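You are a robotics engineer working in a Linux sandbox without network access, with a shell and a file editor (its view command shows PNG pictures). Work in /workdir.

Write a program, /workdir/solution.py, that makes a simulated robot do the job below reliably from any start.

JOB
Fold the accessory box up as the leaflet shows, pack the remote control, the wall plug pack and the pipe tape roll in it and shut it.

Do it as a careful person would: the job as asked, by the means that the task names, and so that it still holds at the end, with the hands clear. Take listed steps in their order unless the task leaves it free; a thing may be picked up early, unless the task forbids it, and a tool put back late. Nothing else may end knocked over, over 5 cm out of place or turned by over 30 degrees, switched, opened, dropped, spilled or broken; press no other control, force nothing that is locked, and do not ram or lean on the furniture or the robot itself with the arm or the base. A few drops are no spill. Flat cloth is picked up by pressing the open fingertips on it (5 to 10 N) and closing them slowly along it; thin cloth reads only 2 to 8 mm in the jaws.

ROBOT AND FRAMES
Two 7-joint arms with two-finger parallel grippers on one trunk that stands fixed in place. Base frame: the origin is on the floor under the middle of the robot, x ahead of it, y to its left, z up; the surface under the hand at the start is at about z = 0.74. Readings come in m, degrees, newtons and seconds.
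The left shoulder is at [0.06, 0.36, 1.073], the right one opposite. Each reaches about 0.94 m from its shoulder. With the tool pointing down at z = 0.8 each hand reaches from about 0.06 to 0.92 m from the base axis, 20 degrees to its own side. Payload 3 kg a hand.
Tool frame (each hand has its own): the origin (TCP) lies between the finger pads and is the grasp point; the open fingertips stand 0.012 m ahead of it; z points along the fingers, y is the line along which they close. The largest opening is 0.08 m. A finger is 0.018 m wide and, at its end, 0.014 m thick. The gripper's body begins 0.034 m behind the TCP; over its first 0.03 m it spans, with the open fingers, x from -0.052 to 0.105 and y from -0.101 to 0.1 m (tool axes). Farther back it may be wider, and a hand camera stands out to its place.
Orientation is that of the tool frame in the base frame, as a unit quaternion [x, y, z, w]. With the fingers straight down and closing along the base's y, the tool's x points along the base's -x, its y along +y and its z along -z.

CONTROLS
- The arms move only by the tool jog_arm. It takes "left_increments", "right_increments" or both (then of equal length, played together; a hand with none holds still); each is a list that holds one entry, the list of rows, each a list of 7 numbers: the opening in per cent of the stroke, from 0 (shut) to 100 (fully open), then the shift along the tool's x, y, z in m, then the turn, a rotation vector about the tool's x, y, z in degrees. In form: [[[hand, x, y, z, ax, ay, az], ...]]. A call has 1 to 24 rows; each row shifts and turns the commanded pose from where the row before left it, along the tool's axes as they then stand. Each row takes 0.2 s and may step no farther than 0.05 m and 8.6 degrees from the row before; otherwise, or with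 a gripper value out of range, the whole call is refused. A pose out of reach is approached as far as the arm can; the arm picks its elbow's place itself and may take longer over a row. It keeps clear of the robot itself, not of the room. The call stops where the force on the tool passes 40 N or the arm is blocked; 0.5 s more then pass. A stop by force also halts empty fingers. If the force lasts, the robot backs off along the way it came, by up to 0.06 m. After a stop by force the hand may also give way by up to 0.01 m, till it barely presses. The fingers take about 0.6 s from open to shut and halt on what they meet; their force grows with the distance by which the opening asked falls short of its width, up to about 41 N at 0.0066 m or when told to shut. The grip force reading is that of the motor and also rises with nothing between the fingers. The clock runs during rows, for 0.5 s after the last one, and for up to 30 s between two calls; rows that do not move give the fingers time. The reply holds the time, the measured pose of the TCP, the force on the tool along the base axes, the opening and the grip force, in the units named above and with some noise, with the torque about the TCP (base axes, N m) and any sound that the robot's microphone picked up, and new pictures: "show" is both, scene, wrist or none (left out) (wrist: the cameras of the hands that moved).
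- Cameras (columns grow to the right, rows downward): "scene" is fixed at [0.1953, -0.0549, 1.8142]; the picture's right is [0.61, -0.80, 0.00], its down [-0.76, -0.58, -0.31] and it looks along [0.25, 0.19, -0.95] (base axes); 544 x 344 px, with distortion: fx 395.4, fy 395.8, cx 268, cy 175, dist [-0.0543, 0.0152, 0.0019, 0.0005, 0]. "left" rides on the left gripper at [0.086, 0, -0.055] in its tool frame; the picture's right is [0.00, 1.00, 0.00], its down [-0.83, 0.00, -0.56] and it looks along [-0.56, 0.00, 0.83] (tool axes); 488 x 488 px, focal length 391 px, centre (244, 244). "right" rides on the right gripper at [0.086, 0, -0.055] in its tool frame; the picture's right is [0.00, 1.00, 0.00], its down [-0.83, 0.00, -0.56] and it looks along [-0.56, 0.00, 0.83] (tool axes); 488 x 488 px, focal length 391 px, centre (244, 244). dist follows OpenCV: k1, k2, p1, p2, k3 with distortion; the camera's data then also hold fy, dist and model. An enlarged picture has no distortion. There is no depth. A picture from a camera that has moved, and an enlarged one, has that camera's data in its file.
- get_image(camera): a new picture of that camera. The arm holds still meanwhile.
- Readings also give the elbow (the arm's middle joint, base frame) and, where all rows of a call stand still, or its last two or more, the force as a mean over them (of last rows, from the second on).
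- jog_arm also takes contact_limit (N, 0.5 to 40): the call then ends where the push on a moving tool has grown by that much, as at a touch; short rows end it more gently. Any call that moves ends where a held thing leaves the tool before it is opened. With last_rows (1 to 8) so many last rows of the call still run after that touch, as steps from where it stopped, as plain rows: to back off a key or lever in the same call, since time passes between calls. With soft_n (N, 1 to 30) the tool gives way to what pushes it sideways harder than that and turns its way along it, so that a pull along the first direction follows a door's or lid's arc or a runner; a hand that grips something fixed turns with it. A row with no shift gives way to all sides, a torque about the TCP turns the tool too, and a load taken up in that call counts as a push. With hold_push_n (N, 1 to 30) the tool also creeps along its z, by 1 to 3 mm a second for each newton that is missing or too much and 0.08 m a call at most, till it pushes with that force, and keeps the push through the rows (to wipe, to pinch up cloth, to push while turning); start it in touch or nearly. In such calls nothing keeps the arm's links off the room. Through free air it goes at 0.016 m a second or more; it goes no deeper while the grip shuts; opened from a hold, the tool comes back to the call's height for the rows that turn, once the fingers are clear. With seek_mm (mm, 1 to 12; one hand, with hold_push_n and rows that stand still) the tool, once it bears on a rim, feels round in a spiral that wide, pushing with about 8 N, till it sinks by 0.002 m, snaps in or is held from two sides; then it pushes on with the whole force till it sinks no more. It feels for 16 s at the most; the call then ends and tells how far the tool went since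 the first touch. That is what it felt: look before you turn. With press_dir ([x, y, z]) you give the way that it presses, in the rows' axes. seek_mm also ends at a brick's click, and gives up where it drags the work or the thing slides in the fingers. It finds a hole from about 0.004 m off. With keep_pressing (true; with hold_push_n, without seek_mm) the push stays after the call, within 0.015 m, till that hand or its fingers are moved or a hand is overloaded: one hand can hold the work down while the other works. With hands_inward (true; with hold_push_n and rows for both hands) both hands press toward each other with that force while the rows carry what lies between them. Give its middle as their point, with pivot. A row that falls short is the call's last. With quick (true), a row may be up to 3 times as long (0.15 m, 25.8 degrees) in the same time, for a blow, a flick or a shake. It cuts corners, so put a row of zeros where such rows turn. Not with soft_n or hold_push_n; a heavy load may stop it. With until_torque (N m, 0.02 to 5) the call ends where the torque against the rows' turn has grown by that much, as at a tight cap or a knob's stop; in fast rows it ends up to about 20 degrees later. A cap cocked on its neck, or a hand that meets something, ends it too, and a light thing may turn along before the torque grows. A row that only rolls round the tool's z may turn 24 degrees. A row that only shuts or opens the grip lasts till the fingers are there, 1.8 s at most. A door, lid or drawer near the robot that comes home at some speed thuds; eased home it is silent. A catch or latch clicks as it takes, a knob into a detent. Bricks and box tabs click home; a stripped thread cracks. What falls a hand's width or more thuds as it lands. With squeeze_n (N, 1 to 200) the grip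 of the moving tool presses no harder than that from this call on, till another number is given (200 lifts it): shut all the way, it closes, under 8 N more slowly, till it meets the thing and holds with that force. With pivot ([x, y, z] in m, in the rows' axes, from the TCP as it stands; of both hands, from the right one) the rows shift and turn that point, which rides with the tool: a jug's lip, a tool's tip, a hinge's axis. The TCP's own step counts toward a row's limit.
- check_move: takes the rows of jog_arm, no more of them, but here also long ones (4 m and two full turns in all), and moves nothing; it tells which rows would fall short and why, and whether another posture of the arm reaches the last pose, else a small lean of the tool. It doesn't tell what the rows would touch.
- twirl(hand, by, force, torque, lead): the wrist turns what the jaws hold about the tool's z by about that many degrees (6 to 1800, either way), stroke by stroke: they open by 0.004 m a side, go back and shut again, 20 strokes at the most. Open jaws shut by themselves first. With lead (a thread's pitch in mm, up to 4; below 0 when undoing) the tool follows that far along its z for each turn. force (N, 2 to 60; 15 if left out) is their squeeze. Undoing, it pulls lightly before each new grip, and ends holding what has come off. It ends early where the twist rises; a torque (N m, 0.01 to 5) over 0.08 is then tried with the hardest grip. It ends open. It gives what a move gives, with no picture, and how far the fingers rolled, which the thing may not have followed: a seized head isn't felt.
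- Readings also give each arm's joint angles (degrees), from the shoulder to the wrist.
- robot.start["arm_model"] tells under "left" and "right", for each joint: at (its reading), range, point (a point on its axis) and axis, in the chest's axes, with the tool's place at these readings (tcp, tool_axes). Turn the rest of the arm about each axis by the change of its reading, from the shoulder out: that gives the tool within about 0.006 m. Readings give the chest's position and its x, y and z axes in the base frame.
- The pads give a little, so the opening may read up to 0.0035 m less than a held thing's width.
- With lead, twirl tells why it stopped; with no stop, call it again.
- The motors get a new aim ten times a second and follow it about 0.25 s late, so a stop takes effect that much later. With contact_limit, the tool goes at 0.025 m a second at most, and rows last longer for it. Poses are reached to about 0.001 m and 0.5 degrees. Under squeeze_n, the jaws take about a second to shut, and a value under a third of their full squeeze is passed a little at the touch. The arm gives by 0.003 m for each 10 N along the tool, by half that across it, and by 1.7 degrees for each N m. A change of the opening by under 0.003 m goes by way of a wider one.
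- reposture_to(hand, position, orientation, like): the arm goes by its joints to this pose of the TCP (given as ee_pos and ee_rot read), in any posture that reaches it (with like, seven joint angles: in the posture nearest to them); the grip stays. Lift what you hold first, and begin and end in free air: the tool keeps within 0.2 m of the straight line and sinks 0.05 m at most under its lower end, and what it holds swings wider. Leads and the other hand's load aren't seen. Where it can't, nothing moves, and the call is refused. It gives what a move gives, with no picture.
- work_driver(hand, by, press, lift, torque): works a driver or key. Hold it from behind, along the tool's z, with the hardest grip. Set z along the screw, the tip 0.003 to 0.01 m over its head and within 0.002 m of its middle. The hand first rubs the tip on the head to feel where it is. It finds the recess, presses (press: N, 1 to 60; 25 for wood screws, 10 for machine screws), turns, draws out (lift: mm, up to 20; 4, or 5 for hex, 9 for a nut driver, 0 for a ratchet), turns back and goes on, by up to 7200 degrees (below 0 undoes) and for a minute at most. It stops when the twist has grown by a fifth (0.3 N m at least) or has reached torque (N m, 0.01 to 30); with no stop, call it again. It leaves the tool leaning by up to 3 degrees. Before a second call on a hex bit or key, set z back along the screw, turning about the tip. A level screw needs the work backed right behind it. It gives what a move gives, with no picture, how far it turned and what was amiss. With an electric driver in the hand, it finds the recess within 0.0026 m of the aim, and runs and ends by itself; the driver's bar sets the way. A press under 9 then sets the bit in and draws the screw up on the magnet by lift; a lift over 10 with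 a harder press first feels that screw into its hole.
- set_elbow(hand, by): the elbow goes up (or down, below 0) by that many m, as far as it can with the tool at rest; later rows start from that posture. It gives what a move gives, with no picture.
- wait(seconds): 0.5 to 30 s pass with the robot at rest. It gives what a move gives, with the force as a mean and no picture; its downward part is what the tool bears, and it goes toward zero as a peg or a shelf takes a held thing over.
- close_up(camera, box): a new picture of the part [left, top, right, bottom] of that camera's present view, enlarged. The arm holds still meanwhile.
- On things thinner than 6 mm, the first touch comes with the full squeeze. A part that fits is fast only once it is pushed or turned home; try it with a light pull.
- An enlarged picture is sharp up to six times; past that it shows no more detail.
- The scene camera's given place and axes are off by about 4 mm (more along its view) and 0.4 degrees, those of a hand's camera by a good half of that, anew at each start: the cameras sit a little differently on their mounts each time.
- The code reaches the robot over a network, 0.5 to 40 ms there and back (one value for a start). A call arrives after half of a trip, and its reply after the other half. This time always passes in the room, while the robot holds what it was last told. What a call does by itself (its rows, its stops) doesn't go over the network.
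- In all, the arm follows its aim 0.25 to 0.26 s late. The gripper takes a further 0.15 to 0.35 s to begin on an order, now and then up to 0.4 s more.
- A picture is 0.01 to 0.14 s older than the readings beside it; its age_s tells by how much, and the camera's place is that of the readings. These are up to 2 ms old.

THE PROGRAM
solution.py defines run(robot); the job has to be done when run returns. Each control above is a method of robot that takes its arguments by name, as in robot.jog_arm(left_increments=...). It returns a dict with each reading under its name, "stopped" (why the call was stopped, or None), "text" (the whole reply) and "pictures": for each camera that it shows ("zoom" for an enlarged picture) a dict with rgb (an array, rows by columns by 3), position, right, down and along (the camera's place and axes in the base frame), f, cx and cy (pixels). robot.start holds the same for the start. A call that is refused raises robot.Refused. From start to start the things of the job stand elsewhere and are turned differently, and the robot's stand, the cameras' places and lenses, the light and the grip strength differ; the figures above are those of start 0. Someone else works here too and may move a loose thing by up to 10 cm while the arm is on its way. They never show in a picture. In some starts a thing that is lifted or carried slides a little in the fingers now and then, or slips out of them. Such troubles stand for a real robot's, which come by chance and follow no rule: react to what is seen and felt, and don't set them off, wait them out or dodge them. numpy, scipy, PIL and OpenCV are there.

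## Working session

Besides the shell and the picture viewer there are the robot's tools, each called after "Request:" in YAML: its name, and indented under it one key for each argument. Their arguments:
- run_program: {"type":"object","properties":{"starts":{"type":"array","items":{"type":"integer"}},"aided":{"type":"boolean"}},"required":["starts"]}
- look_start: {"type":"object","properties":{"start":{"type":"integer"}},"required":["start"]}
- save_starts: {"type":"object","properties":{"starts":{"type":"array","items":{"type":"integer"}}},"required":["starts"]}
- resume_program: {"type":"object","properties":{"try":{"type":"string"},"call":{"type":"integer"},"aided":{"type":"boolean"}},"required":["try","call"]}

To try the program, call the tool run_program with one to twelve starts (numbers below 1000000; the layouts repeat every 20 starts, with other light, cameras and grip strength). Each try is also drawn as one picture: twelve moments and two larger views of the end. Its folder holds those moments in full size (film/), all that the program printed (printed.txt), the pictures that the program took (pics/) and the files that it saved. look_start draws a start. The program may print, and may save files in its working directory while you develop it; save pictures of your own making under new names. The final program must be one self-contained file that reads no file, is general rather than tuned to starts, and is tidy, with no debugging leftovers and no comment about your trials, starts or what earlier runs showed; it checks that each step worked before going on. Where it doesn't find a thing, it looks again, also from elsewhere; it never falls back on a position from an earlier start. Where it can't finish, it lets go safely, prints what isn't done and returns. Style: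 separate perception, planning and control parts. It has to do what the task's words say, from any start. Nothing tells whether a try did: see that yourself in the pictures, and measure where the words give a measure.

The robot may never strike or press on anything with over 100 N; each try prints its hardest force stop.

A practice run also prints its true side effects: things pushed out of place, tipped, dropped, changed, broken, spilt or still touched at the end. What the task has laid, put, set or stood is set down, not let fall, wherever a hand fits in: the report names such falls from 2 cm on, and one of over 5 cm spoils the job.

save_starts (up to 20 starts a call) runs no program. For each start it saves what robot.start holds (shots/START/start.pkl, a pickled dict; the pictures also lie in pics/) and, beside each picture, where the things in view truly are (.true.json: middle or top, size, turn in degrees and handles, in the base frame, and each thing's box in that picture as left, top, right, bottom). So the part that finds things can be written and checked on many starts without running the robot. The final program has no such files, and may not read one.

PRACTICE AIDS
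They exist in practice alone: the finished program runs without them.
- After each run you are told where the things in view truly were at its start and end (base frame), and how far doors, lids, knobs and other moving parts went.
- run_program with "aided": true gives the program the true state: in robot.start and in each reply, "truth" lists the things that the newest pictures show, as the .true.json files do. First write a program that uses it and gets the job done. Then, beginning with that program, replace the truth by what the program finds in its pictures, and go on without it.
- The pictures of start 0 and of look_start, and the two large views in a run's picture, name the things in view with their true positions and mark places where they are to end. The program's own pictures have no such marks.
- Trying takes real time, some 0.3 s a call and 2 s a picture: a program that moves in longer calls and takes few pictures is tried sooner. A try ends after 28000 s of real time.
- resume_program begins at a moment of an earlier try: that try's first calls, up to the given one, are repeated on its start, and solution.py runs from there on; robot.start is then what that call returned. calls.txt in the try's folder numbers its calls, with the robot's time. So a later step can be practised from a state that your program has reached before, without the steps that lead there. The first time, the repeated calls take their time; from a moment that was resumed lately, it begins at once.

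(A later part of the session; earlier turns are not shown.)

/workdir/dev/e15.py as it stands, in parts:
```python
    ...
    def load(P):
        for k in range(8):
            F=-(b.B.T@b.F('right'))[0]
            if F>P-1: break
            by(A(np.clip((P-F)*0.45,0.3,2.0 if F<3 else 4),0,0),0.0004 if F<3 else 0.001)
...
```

```bash
cd /workdir; ls; ls dev runs; cat dev/lib0.py
```

```text
dev
pics
runs
shots
solution.py
start0
dev:
e1.py
e10.py
e11.py
e12.py
e13.py
e14.py
e15.py
e16.py
e2.py
e3.py
e4.py
e5.py
e6.py
e7.py
e8.py
e9.py
kin.py
last.sh
layouts.py
lib0.py
mont.py
rect.py

runs:
002_start1
003_start1
004_start1
005_start1
006_start1
007_start1
008_start1
009_start1
010_start1
011_start1
012_start1
013_start1
014_start1
015_start1
016_start1
017_start1
018_start1
019_start1
020_start1
021_start1
022_start1
023_start1
024_start1
import numpy as np, pickle, time
from scipy.spatial.transform import Rotation as Rot
np.set_printoptions(precision=4,suppress=True,linewidth=200)
DOWN=np.diag([-1.,1.,-1.])
def rx(d): return Rot.from_euler('x',d,degrees=True).as_matrix()
def ry(d): return Rot.from_euler('y',d,degrees=True).as_matrix()
def rz(d): return Rot.from_euler('z',d,degrees=True).as_matrix()
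def A(*a): return np.array(a,float)
class Bot:
    def __init__(s,robot):
        s.robot=robot; s.r=robot.start; s.cmd={}; s.open={}
        for h in ('left','right'):
            s.sync(h); s.open[h]=min(100,max(0,s.r[h+'_gripper_width']/0.0008))
    def pose(s,h): return np.array(s.r[h+'_ee_pos']),Rot.from_quat(s.r[h+'_ee_rot']).as_matrix()
    def sync(s,h): s.cmd[h]=s.pose(h)
    def F(s,h): return np.array(s.r[h+'_ft_force'])
    def go(s,left=None,right=None,step=0.04,turn=8.0,**kw):
        ways={h:w for h,w in (('left',left),('right',right)) if w is not None}
        ways={h:([w] if isinstance(w,tuple) else w) for h,w in ways.items()}
        n=max(len(w) for w in ways.values())
        rows={h:[] for h in ways}; cur={h:s.cmd[h] for h in ways}; poses={h:[] for h in ways}
        for i in range(n):
            k=1
            for h,w in ways.items():
                p,R=w[min(i,len(w)-1)][:2]
                k=max(k,int(np.ceil(np.linalg.norm(p-cur[h][0])/step-1e-9)),int(np.ceil(np.degrees(Rot.from_matrix(cur[h][1].T@R).magnitude())/turn-1e-9)))
            for h,w in ways.items():
                wp=w[min(i,len(w)-1)]; p,R=wp[:2]
                if len(wp)>2 and wp[2] is not None: s.open[h]=wp[2]
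                p0,R0=cur[h]; rv=Rot.from_matrix(R0.T@R).as_rotvec()/k
                for j in range(k):
                    Rj=R0@Rot.from_rotvec(rv*j).as_matrix()
                    rows[h].append([float(s.open[h]),*map(float,Rj.T@(p-p0)/k),*map(float,np.degrees(rv))])
                    poses[h].append((p0+(p-p0)*(j+1)/k,R0@Rot.from_rotvec(rv*(j+1)).as_matrix()))
                cur[h]=(p,R)
        N=len(next(iter(rows.values())))
        for a in range(0,N,24):
            k2=dict(kw)
            if a+24<N: k2.pop('show',None)
            s.r=s.robot.jog_arm(**{h+'_increments':[rows[h][a:a+24]] for h in ways},**k2)
            if s.r['stopped']:
                print('STOP',s.r['stopped'][:90])
                for h in ways: s.sync(h)
                return False
            for h in ways: s.cmd[h]=poses[h][min(a+24,N)-1]
        return True
    def repost(s,h,p,R,like=None):
        kw={'like':list(map(float,like))} if like is not None else {}
        s.r=s.robot.reposture_to(hand=h,position=list(map(float,p)),orientation=list(map(float,Rot.from_matrix(R).as_quat())),**kw)
        s.cmd[h]=(np.array(p),R)
    def rep(s,h,tag=''):
        p,R=s.pose(h)
        print(tag,h[0],'t',s.r['time'],'p',p,'err',np.round((p-s.cmd[h][0])*1e3,1),np.round(np.degrees(Rot.from_matrix(R@s.cmd[h][1].T).as_rotvec()),1),'F',s.F(h),'M',s.r[h+'_moment'],'w',s.r[h+'_gripper_width'],'q',s.r[h+'_joint angles'])
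def lookR(along,right):
    """tool rotation so that the wrist camera looks along `along` with picture right `right`"""
    along=np.array(along,float);along/=np.linalg.norm(along); right=np.array(right,float); right-=along*(right@along); right/=np.linalg.norm(right)
    C=np.array([right,np.cross(along,right),along]).T
    Ct=np.array([[0,1,0],[-0.827,0,-0.562],[-0.562,0,0.827]]).T
    return Rot.from_matrix(C@Ct.T).as_matrix()
CAM=A(0.086,0,-0.055)
def truth(r):
    t=r.get('truth')
    if isinstance(t,dict): t=t.get('things',t)
    return {x['name'].replace('accessory box ',''):x for x in t}
def angles(r):
    T=truth(r); b=T.get('accessory box')
    print('   t',r['time'],'box',b and (b['centre'],b['yaw'],b['tilt']),{k:v['now'] for k,v in T.items() if 'now' in v})
def frame(T):
    l,r=T['left inner wall'],T['right inner wall']
    d=A(*l['centre'])-A(*r['centre']); th=np.degrees(np.arctan2(-d[0],d[1]))
    c=(A(*l['centre'])+A(*r['centre']))/2; c[2]=0.74
    return c,rz(th)
def rep(s,h,tag=''):
    p,R=s.pose(h); tip=s.B.T@(p+R[:,2]*0.012-s.c)*1e3
    print(tag,h[0],'t',s.r['time'],'tip',np.round(tip,1),'err',np.round(s.B.T@(p-s.cmd[h][0])*1e3,1),'F',np.round(s.B.T@s.F(h),1),'w',s.r[h+'_gripper_width'])
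Bot.rep=rep
def W(s,u,v,w,R,o=None):
    R=s.B@R; return (s.c+s.B@A(u,v,w)/1e3-R[:,2]*0.012,R,o)
Bot.W=W
def pd(s,h,d): return list(map(float,s.cmd[h][1].T@s.B@np.array(d,float)))
Bot.pd=pd
def angles(r,names=None):
    T=truth(r); b=T.get('accessory box')
    print('   box',b and (b['centre'],b['yaw'],b['tilt']),{k:v['now'] for k,v in T.items() if 'now' in v and (abs(v['now'])>0.25 if names is None else k in names)})
def tipof(s,h):
    p,R=s.pose(h); return s.B.T@(p+R[:,2]*0.012-s.c)*1e3
Bot.tip=tipof
```

```bash
cd /workdir; cat dev/e15.py; cat dev/last.sh; cat dev/kin.py; cat dev/layouts.py; cat dev/rect.py; cat dev/mont.py
```

```text
def run(robot):
    t0=time.time()
    b=Bot(robot); b.c=A(0.458,-0.0152,0.74); b.B=rz(2.55); W=b.W
    RL=ry(25)@DOWN; RR=ry(2)@DOWN; V=-45
    b.go(left=W(35,-10,150,RL),right=W(-138,V,100,RR,0))
    b.go(left=W(35,-10,10,RL),right=W(-136,V,5,RR))
    cmd=A(-136,V,2.0)
    def to(tgt,step):
        nonlocal cmd
        cmd=cmd+(tgt-b.tip('right')); b.go(right=W(*cmd,RR),step=step); b.rep('right')
    def by(d,step,say=True):
        nonlocal cmd
        cmd=cmd+d; w=W(*cmd,RR); b.go(right=[w],step=step)
        if say: b.rep('right')
    b.go(right=W(*cmd,RR),step=0.002); b.rep('right')
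    to(A(-131,V,1.6),0.001); to(A(-131,V,1.2),0.0005)
    b.go(left=W(35,-10,5,RL),step=0.0009); pc=A(29,-8.5,-3.5); b.go(left=W(*pc,RL),step=0.002); b.rep('left')
    for k in range(5):
        e=A(7,0,25)-b.B.T@b.F('left')
        if np.linalg.norm(e)<2.5: break
        pc=pc-e*A(0.4,0.4,0.45); b.go(left=W(*pc,RL),step=0.002); b.rep('left')
    def load(P):
        for k in range(8):
            F=-(b.B.T@b.F('right'))[0]
            if F>P-1: break
            by(A(np.clip((P-F)*0.45,0.3,2.0 if F<3 else 4),0,0),0.0004 if F<3 else 0.001)
    load(17); a0=0; t1=b.tip('right')
    d=lambda a: A(-np.cos(np.radians(a)),0,np.sin(np.radians(a)))*62+A(-np.sin(np.radians(a)),0,-np.cos(np.radians(a)))*1.0
    for a in (8,14,20,28,37,46,55):
        m=np.radians(a0); r=A(np.cos(m),0,-np.sin(m)); F=-(b.B.T@b.F('right'))@r
        by(d(a)-d(a0)+r*np.clip((17-F)*0.4,-2,2),0.002); angles(b.r); a0=a
        n=truth(b.r)['front wall']['now']; m=np.radians(n); F=b.B.T@b.F('right'); print('      radial %.1f moment %.3f'%(F@A(-np.cos(m),0,np.sin(m)),-F@A(np.sin(m),0,np.cos(m))*0.062))
        b.rep('left')
        if -F[0]<1.5: break
    if a<30: return
    T=truth(b.r); b.c[:2]=T['accessory box']['centre'][:2]
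    def arc(a):
        m=np.radians(a)
        if a<=90: return W(-61.5-62*np.cos(m)-1.5*np.sin(m)-9,V,max(2.5,62*np.sin(m)-13),RR)
        return W(-61.5-49*np.cos(m)-1.5*np.sin(m)-9,V,49*np.sin(m)-1.5*np.cos(m),RR)
    t=b.tip('right'); b.go(right=[W(-140,V,t[2],RR),W(-140,V,5,RR)],step=0.01); angles(b.r)
    a0=10
    for a in (45,70,90,110,125):
        b.go(right=[arc(x) for x in np.arange(a0,a+1,5)],step=0.01); b.r=robot.wait(seconds=1); b.rep('right',a); angles(b.r)
        m=np.radians(truth(b.r)['front wall']['now']); F=b.B.T@b.F('right'); print('      moment %.3f'%(-F@A(np.sin(m),0,np.cos(m))*(0.062 if a<90 else 0.049)))
        if a>45:
            a0=a-45; b.go(right=[arc(x) for x in np.arange(a,a0-1,-15)],step=0.02); angles(b.r)
        else: a0=a
    b.r=robot.wait(seconds=10); angles(b.r); b.rep('left')
    print(time.time()-t0)
#!/bin/bash
cd /workdir; date; d=$(ls -d runs/* | tail -1); echo $d; cut -c1-${W:-260} $d/printed.txt | tail -${N:-80}; python3 dev/mont.py -c ${C:-4} -s ${S:-0.75} $(ls $d/pics/*.png | grep -v /000_ | tail -${K:-11}) $(ls $d/film/*.png | tail -1)
import numpy as np, pickle
from scipy.spatial.transform import Rotation as Rot
S0=pickle.load(open('/workdir/shots/0/start.pkl','rb'))
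def rod(a,t):
    K=np.array([[0,-a[2],a[1]],[a[2],0,-a[0]],[-a[1],a[0],0]]); return np.eye(3)+np.sin(t)*K+(1-np.cos(t))*K@K
class Kin:
    def __init__(s,hand,start=S0):
        m=start['arm_model'][hand]; o=np.array([0,0,1.073])
        s.at=np.radians(m['at']); s.lim=np.radians(m['range']); s.pt=np.array(m['point'])+o; s.ax=np.array(m['axis']); s.ax/=np.linalg.norm(s.ax,axis=1)[:,None]
        s.tcp=np.array(m['tcp'])+o; s.R0=Rot.from_matrix(np.array(m['tool_axes']).T).as_matrix()
    def fk(s,q):
        R=np.eye(3); t=np.zeros(3); P=[];Z=[];T=[]
        for i in range(7):
            P.append(R@s.pt[i]+t); Z.append(R@s.ax[i])
            Ri=rod(s.ax[i],q[i]-s.at[i]); t=t+R@(s.pt[i]-Ri@s.pt[i]); R=R@Ri; T.append((R,t))
        return R@s.tcp+t,R@s.R0,np.array(P),np.array(Z),T
    def ik(s,p,R,q0,margin=np.radians(3),n=60,pull=0.0):
        q=np.array(q0,float); lo,hi=s.lim[:,0]+margin,s.lim[:,1]-margin
        for it in range(n):
            pp,RR,P,Z,_=s.fk(q); e=np.r_[p-pp,0.3*Rot.from_matrix(R@RR.T).as_rotvec()]
            if np.linalg.norm(e)<2e-4: return q,True
            J=np.vstack([np.cross(Z,pp-P).T,0.3*Z.T]); free=np.ones(7,bool)
            for k in range(3):
                Jf=J*free; dq=Jf.T@np.linalg.solve(Jf@Jf.T+1e-4*np.eye(6),e)
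                bad=((q<=lo)&(dq<0))|((q>=hi)&(dq>0))
                if not bad.any(): break
                free&=~bad
            dq*=min(1,0.3/max(1e-9,abs(dq).max())); q=np.clip(q+dq,lo,hi)
        return q,False
if __name__=='__main__':
    np.set_printoptions(precision=3,suppress=True,linewidth=200)
    k=Kin('right')
    for q in ([30.9,21.6,6.9,154.7,-32.4,4.5,67.0],[20.4,72.4,11.8,28.2,2.0,111.3,24.4],[0,0,0,0,0,0,0]):
        p,R,P,Z,_=k.fk(np.radians(q)); print(p); 
    print(P,Z,R)
    k=Kin('left'); p,R,P,Z,_=k.fk(np.zeros(7)); print(p,P,Z,R)
import json,glob,numpy as np,cv2
def lay(n):
    T={}
    for f in glob.glob(f'/workdir/shots/{n}/pics/*.true.json'):
        for t in json.load(open(f))['things']: T[t['name']]=t
    return T
if __name__=='__main__':
    for n in range(20):
        T=lay(n); b=T['accessory box']; th=b['yaw']+90; c=np.array(b['centre'][:2]); a=np.radians(th); B=np.array([[np.cos(a),-np.sin(a)],[np.sin(a),np.cos(a)]])
        s=f'{n:2d} c {c[0]:.3f} {c[1]:6.3f} th {th:5.0f} '
        for k in ('remote control','wall plug pack','pipe tape roll'):
            if k in T:
                p=np.array(T[k]['centre'][:2]); q=B.T@(p-c)*1e3; s+=f'| {k[:4]} {p[0]:.2f} {p[1]:5.2f} uv {q[0]:4.0f} {q[1]:4.0f} y{T[k]["yaw"]:4.0f} '
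            else: s+='| ? '
        print(s)
import json,cv2,numpy as np
def load(f):
    c=json.load(open(f.replace('.png','.json'))); c={k:(np.array(v) if isinstance(v,list) else v) for k,v in c.items()}
    c['rgb']=cv2.imread(f)[:,:,::-1].copy(); return c
def proj(c,P):
    d=P-c['position']; z=d@c['along']; x=d@c['right']/z; y=d@c['down']/z
    if 'dist' in c:
        k1,k2,p1,p2,k3=c['dist']; r2=x*x+y*y; g=1+k1*r2+k2*r2*r2+k3*r2**3
        x,y=x*g+2*p1*x*y+p2*(r2+2*x*x),y*g+p1*(r2+2*y*y)+2*p2*x*y
    return np.stack([c['f']*x+c['cx'],c.get('fy',c['f'])*y+c['cy']],-1)
import sys,glob
from PIL import Image,ImageDraw
def mont(fs,out,cols=3,scale=1.0):
    ims=[Image.open(f).convert('RGB') for f in fs]
    if scale!=1: ims=[i.resize((int(i.width*scale),int(i.height*scale)),Image.LANCZOS) for i in ims]
    w=max(i.width for i in ims);h=max(i.height for i in ims)
    W=Image.new('RGB',(w*min(cols,len(ims)),h*((len(ims)+cols-1)//cols)))
    for k,(i,f) in enumerate(zip(ims,fs)):
        ImageDraw.Draw(i).text((3,3),f.split('/')[-1],fill=(255,0,0))
        W.paste(i,((k%cols)*w,(k//cols)*h))
    W.save(out)
if __name__=='__main__':
    a=sys.argv[1:]; cols=3; scale=1.0
    while a[0].startswith('-'):
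        if a[0]=='-c': cols=int(a[1])
        if a[0]=='-s': scale=float(a[1])
        a=a[2:]
    mont(a,'/workdir/pics/m.png',cols,scale)
```

View /workdir/start0/pics/000_scene.png

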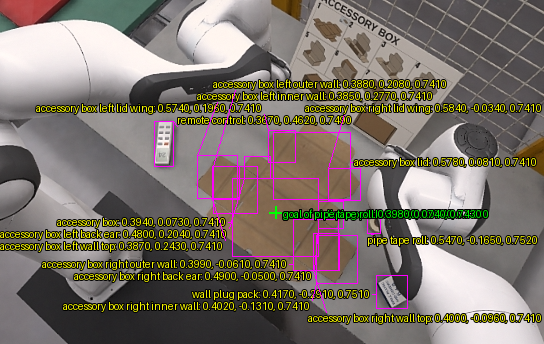

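```bash
cd /workdir; ls -la pics; for d in runs/002_start1 runs/003_start1 runs/004_start1; do ls $d $d/pics; done; python3 dev/layouts.py; cat shots/1/pics/000_scene.true.json | head -c 3000
```

```text
total 8620
drwxr-xr-x 2 agent agent    4096 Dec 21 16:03 .
drwxr-xr-x 7 agent agent    4096 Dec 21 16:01 ..
-rw-r--r-- 1 agent agent  991235 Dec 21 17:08 m.png
-rw-r--r-- 1 agent agent 1924284 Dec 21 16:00 m1.png
-rw-r--r-- 1 agent agent 2044096 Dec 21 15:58 m2.png
-rw-r--r-- 1 agent agent 2062959 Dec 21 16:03 rect.png
-rw-r--r-- 1 agent agent 1782070 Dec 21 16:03 rect_clean.png
runs/002_start1:
calls.txt
film
film.png
pics
printed.txt
solution.py

runs/002_start1/pics:
000_left.json
000_left.png
000_right.json
000_right.png
000_scene.json
000_scene.png
003_scene.json
003_scene.png
004_zoom.json
004_zoom.png
005_zoom.json
005_zoom.png
006_zoom.json
006_zoom.png
007_zoom.json
007_zoom.png
008_zoom.json
008_zoom.png
009_zoom.json
009_zoom.png
010_zoom.json
010_zoom.png
011_zoom.json
011_zoom.png
012_zoom.json
012_zoom.png
runs/003_start1:
calls.txt
film
film.png
pics
printed.txt
solution.py

runs/003_start1/pics:
000_left.json
000_left.png
000_right.json
000_right.png
000_scene.json
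000_scene.png
002_right.json
002_right.png
003_zoom.json
003_zoom.png
004_zoom.json
004_zoom.png
005_zoom.json
005_zoom.png
006_zoom.json
006_zoom.png
007_right.json
007_right.png
009_right.json
009_right.png
010_right.json
010_right.png
016_right.json
016_right.png
017_zoom.json
017_zoom.png
019_right.json
019_right.png
020_zoom.json
020_zoom.png
021_scene.json
021_scene.png
runs/004_start1:
calls.txt
film
film.png
pics
printed.txt
solution.py

runs/004_start1/pics:
000_left.json
000_left.png
000_right.json
000_right.png
000_scene.json
000_scene.png
014_right.json
014_right.png
017_right.json
017_right.png
 0 c 0.394  0.073 th     2 | remo 0.37  0.46 uv  -13  390 y 127 | wall 0.42 -0.29 uv   10 -365 y  64 | pipe 0.55 -0.17 uv  145 -243 y 112 
 1 c 0.458 -0.015 th     3 | remo 0.67  0.35 uv  233  349 y 169 | wall 0.73 -0.22 uv  260 -216 y   1 | pipe 0.41 -0.33 uv  -66 -313 y 105 
 2 c 0.386  0.000 th    28 | remo 0.53  0.35 uv  292  243 y -32 | wall 0.49 -0.41 uv -100 -411 y -62 | pipe 0.60 -0.21 uv   92 -290 y-113 
 3 c 0.470  0.021 th     0 | remo 0.48  0.39 uv   10  370 y -99 | wall 0.73 -0.28 uv  256 -303 y-122 | pipe 0.50 -0.32 uv   33 -342 y  91 
 4 c 0.356  0.072 th    -3 | remo 0.49  0.43 uv  116  370 y   2 | wall 0.41 -0.25 uv   70 -316 y  77 | pipe 0.53 -0.16 uv  190 -222 y-155 
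 5 c 0.447 -0.026 th    -1 | remo 0.37  0.35 uv  -87  378 y -74 | wall 0.59 -0.26 uv  144 -236 y 143 | pipe 0.49 -0.34 uv   46 -311 y  22 
 6 c 0.413 -0.012 th     8 | remo 0.50  0.35 uv  134  346 y  45 | wall 0.57 -0.33 uv  108 -336 y-175 | pipe 0.40 -0.37 uv  -66 -355 y-145 
 7 c 0.379 -0.050 th    25 | remo 0.60  0.31 uv  357  235 y -34 | wall 0.37 -0.40 uv -154 -313 y  35 | pipe 0.33 -0.28 uv -142 -192 y-143 
 8 c 0.419 -0.009 th    13 | remo 0.56  0.23 uv  188  206 y  84 | wall 0.33 -0.37 uv -170 -334 y  11 | pipe 0.53 -0.33 uv   32 -334 y -32 
 9 c 0.358 -0.009 th    17 | remo 0.55  0.30 uv  277  236 y 169 | wall 0.41 -0.31 uv  -43 -305 y  60 | pipe 0.42 -0.43 uv  -62 -422 y 103 
10 c 0.432 -0.058 th    10 | remo 0.55  0.32 uv  183  354 y -83 | wall 0.63 -0.33 uv  152 -304 y -69 | pipe 0.49 -0.39 uv   -4 -332 y 104 
11 c 0.539  0.000 th   -19 | remo 0.59  0.27 uv  -35  274 y  70 | wall 0.43 -0.30 uv   -5 -316 y -86 | pipe 0.75 -0.24 uv  282 -160 y  87 
12 c 0.340  0.083 th    22 | remo 0.41  0.48 uv  212  343 y  -4 | wall 0.53 -0.22 uv   64 -351 y 147 | pipe 0.44 -0.41 uv  -94 -498 y-169 
13 c 0.491 -0.050 th   -16 | remo 0.49  0.40 uv -127  428 y  20 | wall 0.73 -0.30 uv  294 -172 y 158 | pipe 0.55 -0.34 uv  137 -267 y  45 
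14 c 0.451 -0.011 th     1 | remo 0.66  0.21 uv  215  217 y -15 | wall 0.47 -0.37 uv   17 -357 y 123 | pipe 0.60 -0.33 uv  141 -318 y  29 
15 c 0.419 -0.085 th     8 | remo 0.45  0.40 uv  100  475 y 161 | wall 0.52 -0.47 uv   43 -394 y -43 | pipe 0.59 -0.32 uv  138 -253 y -72 
16 c 0.367 -0.085 th   -29 | remo 0.59  0.20 uv   58  352 y  72 | wall 0.57 -0.40 uv  330 -178 y-106 | pipe 0.32 -0.39 uv  106 -284 y 163 
17 c 0.430 -0.092 th    16 | remo 0.34  0.29 uv   19  393 y 178 | wall 0.36 -0.44 uv -161 -314 y  10 | pipe 0.41 -0.34 uv  -86 -233 y  91 
18 c 0.469 -0.015 th    -8 | remo 0.50  0.34 uv  -22  360 y 107 | wall 0.57 -0.29 uv  140 -259 y -22 | pipe 0.72 -0.22 uv  279 -172 y-123 
19 c 0.360 -0.066 th    28 | remo 0.48  0.38 uv  317  341 y  45 | wall 0.35 -0.38 uv -159 -274 y 142 | pipe 0.68 -0.31 uv  168 -367 y  24 
{"time_s": 0.0, "things": [{"name": "accessory box", "centre": [0.458, -0.015, 0.741], "size": [0.206, 0.123, 0.003], "yaw": -87.0, "tilt": 0, "foot_top_z": [0.74, 0.743], "box": [232, 174, 297, 214]}, {"name": "remote control", "centre": [0.672, 0.346, 0.749], "size": [0.044, 0.135, 0.018], "yaw": 169.0, "tilt": 0, "foot_top_z": [0.74, 0.758], "box": [137, 124, 174, 141]}, {"name": "accessory box inside", "top": [0.462, -0.015, 0.743], "size": [0.162, 0.096], "yaw": -87.0}, {"name": "wall plug pack", "centre": [0.729, -0.217, 0.751], "size": [0.07, 0.045, 0.022], "yaw": 1.0, "tilt": 0, "foot_top_z": [0.74, 0.762], "box": [314, 107, 329, 128]}, {"name": "pipe tape roll", "centre": [0.408, -0.331, 0.752], "size": [0.052, 0.049, 0.025], "yaw": 105.0, "tilt": 0, "foot_top_z": [0.74, 0.765], "box": [353, 200, 367, 216]}, {"name": "accessory box left lid wing", "centre": [0.638, 0.108, 0.741], "handles": [[0.65, 0.132, 0.741]], "moves": "turns", "axis": [1.0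, 0.04, 0.0], "pivot": [0.637, 0.085, 0.741], "now": 0.0, "shut_open": [90.0, 0.0], "box": [218, 129, 235, 159]}, {"name": "accessory box left back ear", "centre": [0.544, 0.116, 0.741], "handles": [[0.539, 0.138, 0.741]], "moves": "turns", "axis": [1.0, 0.04, 0.0], "pivot": [0.548, 0.089, 0.741], "now": 0.0, "shut_open": [90.0, 0.0], "box": [216, 160, 233, 178]}, {"name": "accessory box left inner wall", "centre": [0.449, 0.189, 0.741], "handles": [[0.448, 0.212, 0.741]], "moves": "turns", "axis": [1.0, 0.04, 0.0], "pivot": [0.451, 0.158, 0.741], "now": 0.0, "shut_open": [90.0, 0.0], "box": [192, 179, 212, 215]}, {"name": "accessory box left wall top", "centre": [0.451, 0.155, 0.741], "moves": "turns", "axis": [1.0, 0.04, 0.0], "pivot": [0.451, 0.151, 0.741], "now": 0.0, "shut_open": [90.0, 0.0], "box": [211, 179, 213, 214]}, {"name": "accessory box left outer wall", "centre": [0.452, 0.12, 0.741], "moves": "turns", "axis": [1.0, 0.04, 0.0], "pivot": [0.454, 0.088, 0.741], "now": 0.0, "shut_open": [90.0, 0.0], "box": [212, 177, 233, 215]}, {"name": "accessory box right inner wall", "centre": [0.467, -0.219, 0.741], "handles": [[0.468, -0.242, 0.741]], "moves": "turns", "axis": [-1.0, -0.04, 0.0], "pivot": [0.466, -0.188, 0.741], "now": 0.0, "shut_open": [90.0, 0.0], "box": [315, 174, 337, 209]}, {"name": "accessory box lid", "centre": [0.643, -0.007, 0.741], "moves": "turns", "axis": [0.04, -1.0, 0.0], "pivot": [0.583, -0.01, 0.741], "now": -0.0, "shut_open": [90.0, 0.0], "box": [233, 124, 290, 159]}, {"name": "accessory box right wall top", "centre": [0.466, -0.185, 0.741], "moves": "turns", "axis": [-1.0, -0.04, 0.0], "pivot": [0.466, -0.181, 0.741], "now": 0.0, "shut_open": [90.0, 0.0], "box": [313, 174, 318, 209]}, {"name": "accessory box back wall", "centre": [0.551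, -0.011, 0.741], "moves": "turns", "axis": [0.04, -1.0, 0.0], "pivot": [0.52, -0.012, 0.741], "now": -0.0, "shut_open": [90.0, 0.0], "box": [233, 156, 293, 178]}, {"name": "accessory box tuck flap", "centre": [0.73, -0.003, 0.741]
```

View /workdir/pics/m1.png

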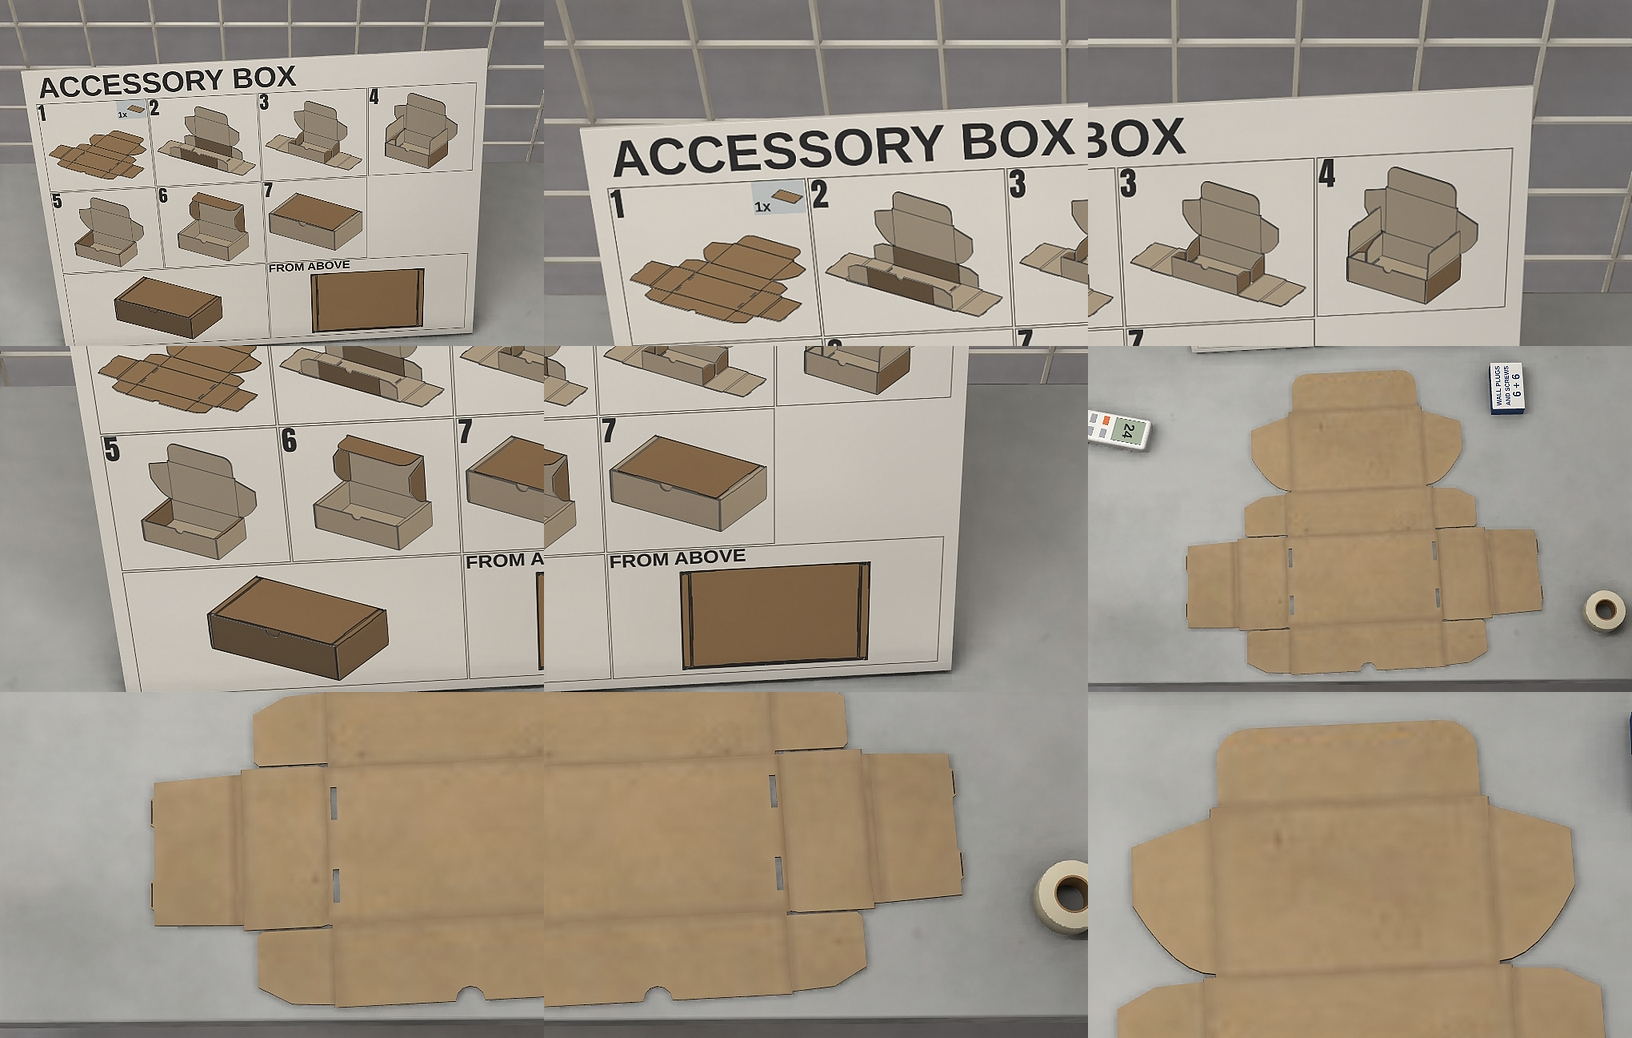

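View /workdir/pics/rect.png

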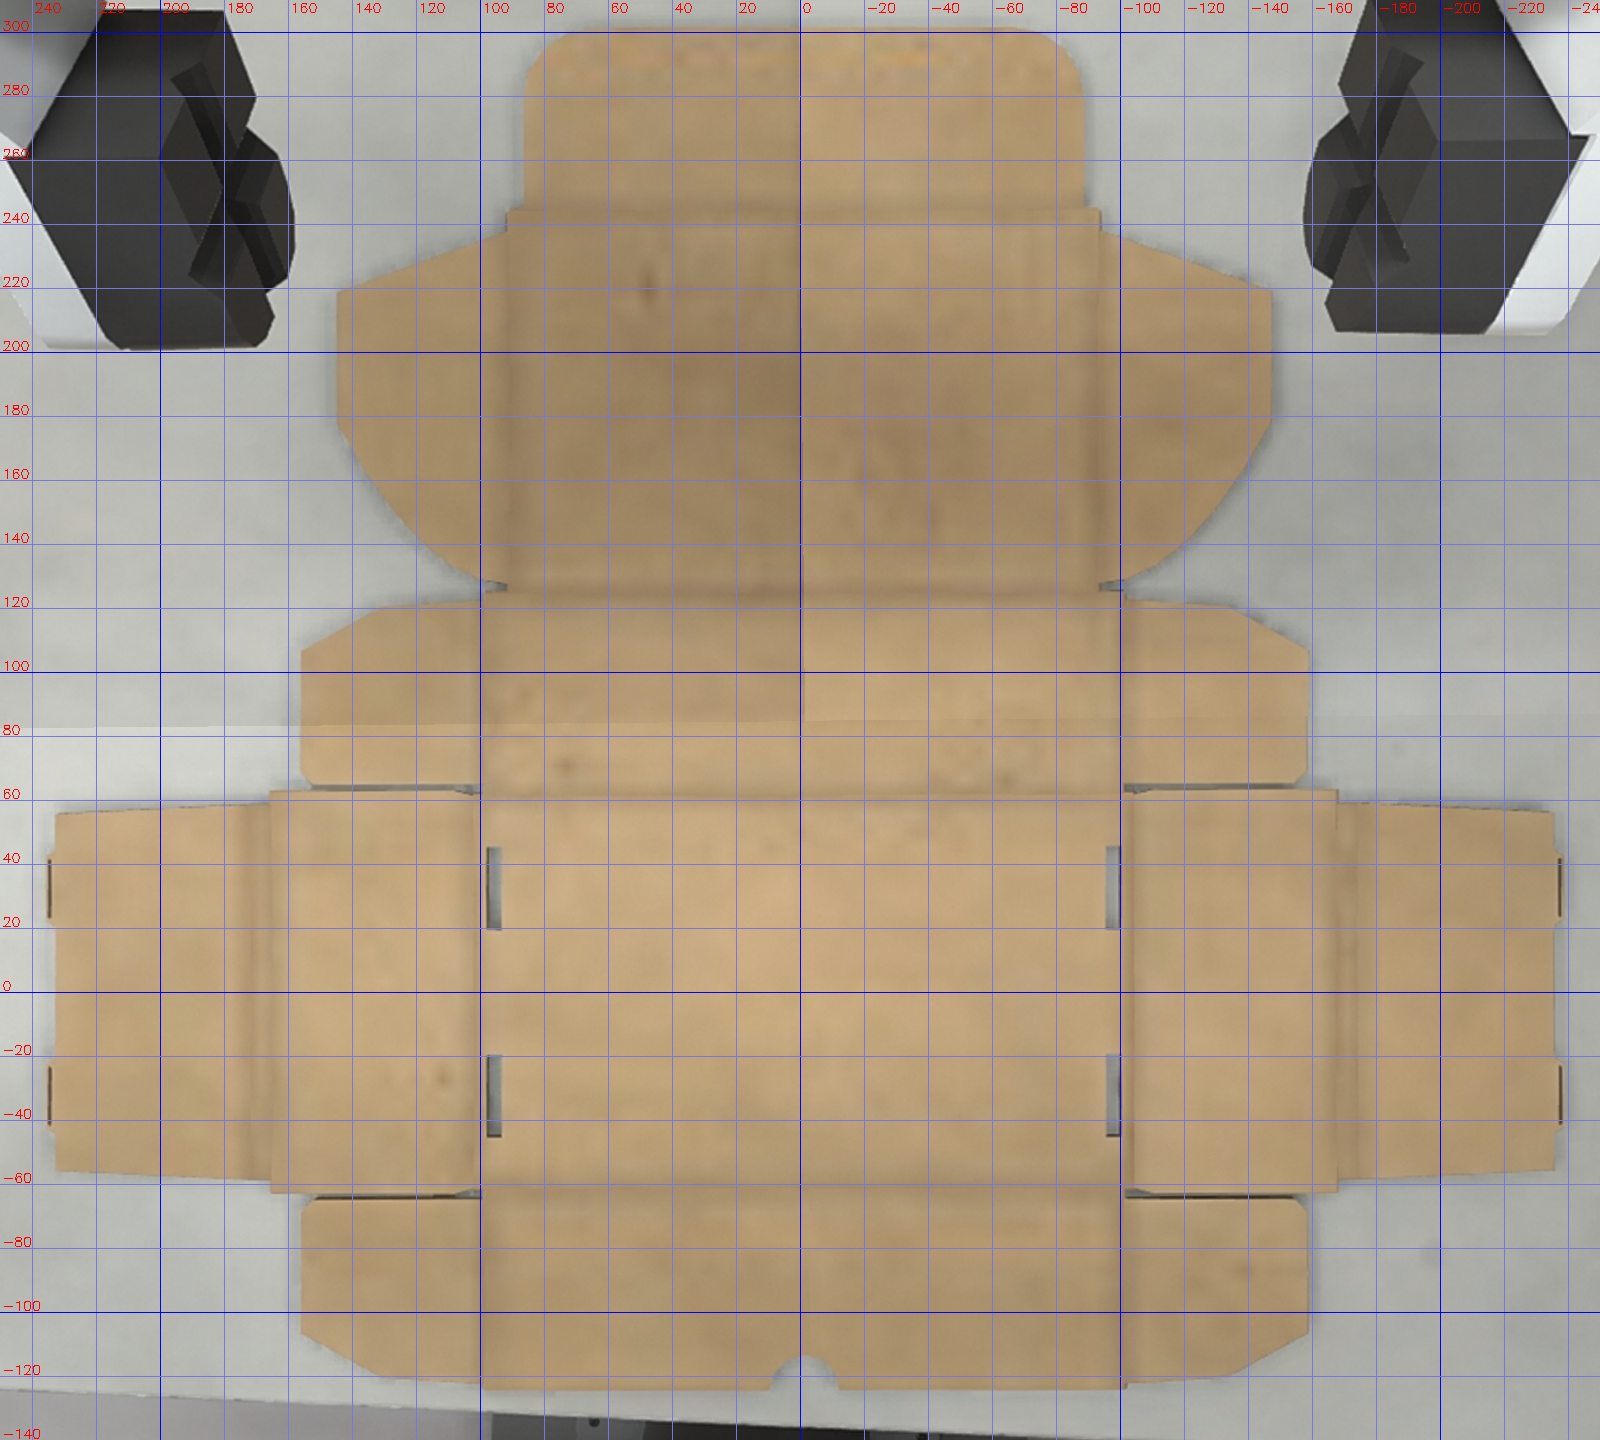

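```bash
cd /workdir
python3 dev/kin.py; python3 - <<'EOF'
import pickle,json
s=pickle.load(open('/workdir/shots/0/start.pkl','rb'))
print(s.keys())
for n in (0,1,2,5,12):
    s=pickle.load(open(f'/workdir/shots/{n}/start.pkl','rb'))
    print(n,s['chest position'],s['left_ee_pos'],s['right_ee_pos'],s['left_joint angles'],s['right_joint angles'])
print(s['text'][:1500])
print({k:(v if k!='rgb' else v.shape) for k,v in s['pictures']['left'].items()})
EOF
grep -l squeeze dev/e*.py; sed -n 1,12p runs/024_start1/calls.txt | cut -c1-200
```

```text
[ 0.326 -0.091  0.753]
[ 0.668 -0.04   0.888]
[-0.028 -0.36   1.98 ]
[[ 0.06  -0.36   1.073]
 [ 0.06  -0.36   1.073]
 [ 0.06  -0.36   1.389]
 [ 0.142 -0.36   1.389]
 [ 0.06  -0.36   1.773]
 [ 0.06  -0.36   1.773]
 [-0.028 -0.36   1.88 ]] [[ 0.  0.  1.]
 [ 0.  1.  0.]
 [ 0.  0.  1.]
 [ 0.  1. -0.]
 [-0.  0.  1.]
 [ 0.  1. -0.]
 [-0.  0.  1.]] [[ 1.  0. -0.]
 [-0.  1.  0.]
 [ 0. -0.  1.]]
[-0.028  0.36   1.98 ] [[ 0.06   0.36   1.073]
 [ 0.06   0.36   1.073]
 [ 0.06   0.36   1.389]
 [ 0.142  0.36   1.389]
 [ 0.06   0.36   1.773]
 [ 0.06   0.36   1.773]
 [-0.028  0.36   1.88 ]] [[ 0.  0. -1.]
 [-0.  1.  0.]
 [-0.  0. -1.]
 [-0.  1.  0.]
 [-0.  0. -1.]
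 [-0.  1.  0.]
 [ 0.  0. -1.]] [[ 1. -0. -0.]
 [ 0.  1. -0.]
 [ 0.  0.  1.]]
dict_keys(['stopped', 'text', 'time', 'left_ee_pos', 'left_ee_rot', 'left_ft_force', 'left_moment', 'left_gripper_width', 'left_grip_force', 'left_joint angles', 'left_elbow', 'right_ee_pos', 'right_ee_rot', 'right_ft_force', 'right_moment', 'right_gripper_width', 'right_grip_force', 'right_joint angles', 'right_elbow', 'chest position', 'chest axes', 'pictures', 'arm_model'])
0 [0.0, -0.0001, 1.073] [0.5647, 0.2749, 1.0406] [0.5742, -0.1636, 0.9934] [4.5, -4.2, 4.9, 128.2, 0.4, 56.0, 9.2] [15.3, 5.6, 5.7, 123.6, -0.7, 50.8, 21.4]
1 [0.0, 0.0, 1.0731] [0.6196, 0.1853, 0.9933] [0.5023, -0.2724, 1.0495] [11.5, 11.3, 6.0, 116.0, -1.5, 52.8, 18.3] [5.7, -15.2, 5.3, 138.6, 1.7, 56.5, 9.9]
2 [0.0002, 0.0001, 1.0731] [0.5757, 0.215, 1.0646] [0.4978, -0.3208, 1.0087] [10.4, -1.6, 5.2, 121.5, 0.2, 60.1, 15.6] [0.3, -13.9, 4.7, 143.9, 1.5, 50.0, 4.0]
5 [0.0001, -0.0001, 1.073] [0.5894, 0.1687, 1.0504] [0.5307, -0.3081, 1.0141] [12.8, 3.7, 7.2, 117.1, -0.5, 59.2, 20.2] [1.5, -8.6, 4.7, 137.4, 0.9, 51.1, 5.6]
12 [0.0, 0.0, 1.0731] [0.5003, 0.2049, 1.0691] [0.5858, -0.1728, 1.043] [11.3, -13.7, 7.7, 134.0, 2.1, 59.6, 17.7] [14.7, 3.4, 4.9, 118.6, -0.3, 58.0, 19.9]
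time: 0.0
left_ee_pos: [0.5003, 0.2049, 1.0691]
left_ee_rot: [0.0, 1.0, 0.0, 0.0]
left_ft_force: [-0.5, -0.5, 0.7]
left_moment: [-0.02, -0.04, -0.02]
left_gripper_width: 0.08
left_grip_force: 0.0
left_joint angles: [11.3, -13.7, 7.7, 134.0, 2.1, 59.6, 17.7]
left_elbow: [0.062, 0.3499, 1.3953]
right_ee_pos: [0.5858, -0.1728, 1.043]
right_ee_rot: [0.0, 1.0, 0.0, 0.0]
right_ft_force: [0.1, -0.7, 0.5]
right_moment: [0.01, 0.03, 0.0]
right_gripper_width: 0.08
right_grip_force: 0.1
right_joint angles: [14.7, 3.4, 4.9, 118.6, -0.3, 58.0, 19.9]
right_elbow: [0.1554, -0.3289, 1.3855]
chest position: [0.0, 0.0, 1.0731]
chest axes: [[1.0, -0.0002, 0.0], [0.0002, 1.0, 0.0], [0.0, 0.0, 1.0]]
{'position': array([0.4151, 0.2052, 1.1241]), 'right': array([-1.e-03,  1.e+00, -2.e-04]), 'down': array([0.8273, 0.001 , 0.5618]), 'along': array([ 5.618e-01,  4.000e-04, -8.273e-01]), 'f': 391.2, 'cx': 244.0, 'cy': 244.0, 'age_s': 0.036, 'rgb': (488, 488, 3)}
dev/e12.py
1 2.4 s jog_arm
2 3.7 s jog_arm
3 4.7 s jog_arm
4 6.2 s jog_arm
5 7.2 s jog_arm
6 8.9 s jog_arm
7 10.6 s jog_arm
8 11.6 s jog_arm
9 12.3 s jog_arm
10 13.9 s jog_arm
11 15.4 s jog_arm
12 16.8 s jog_arm
```

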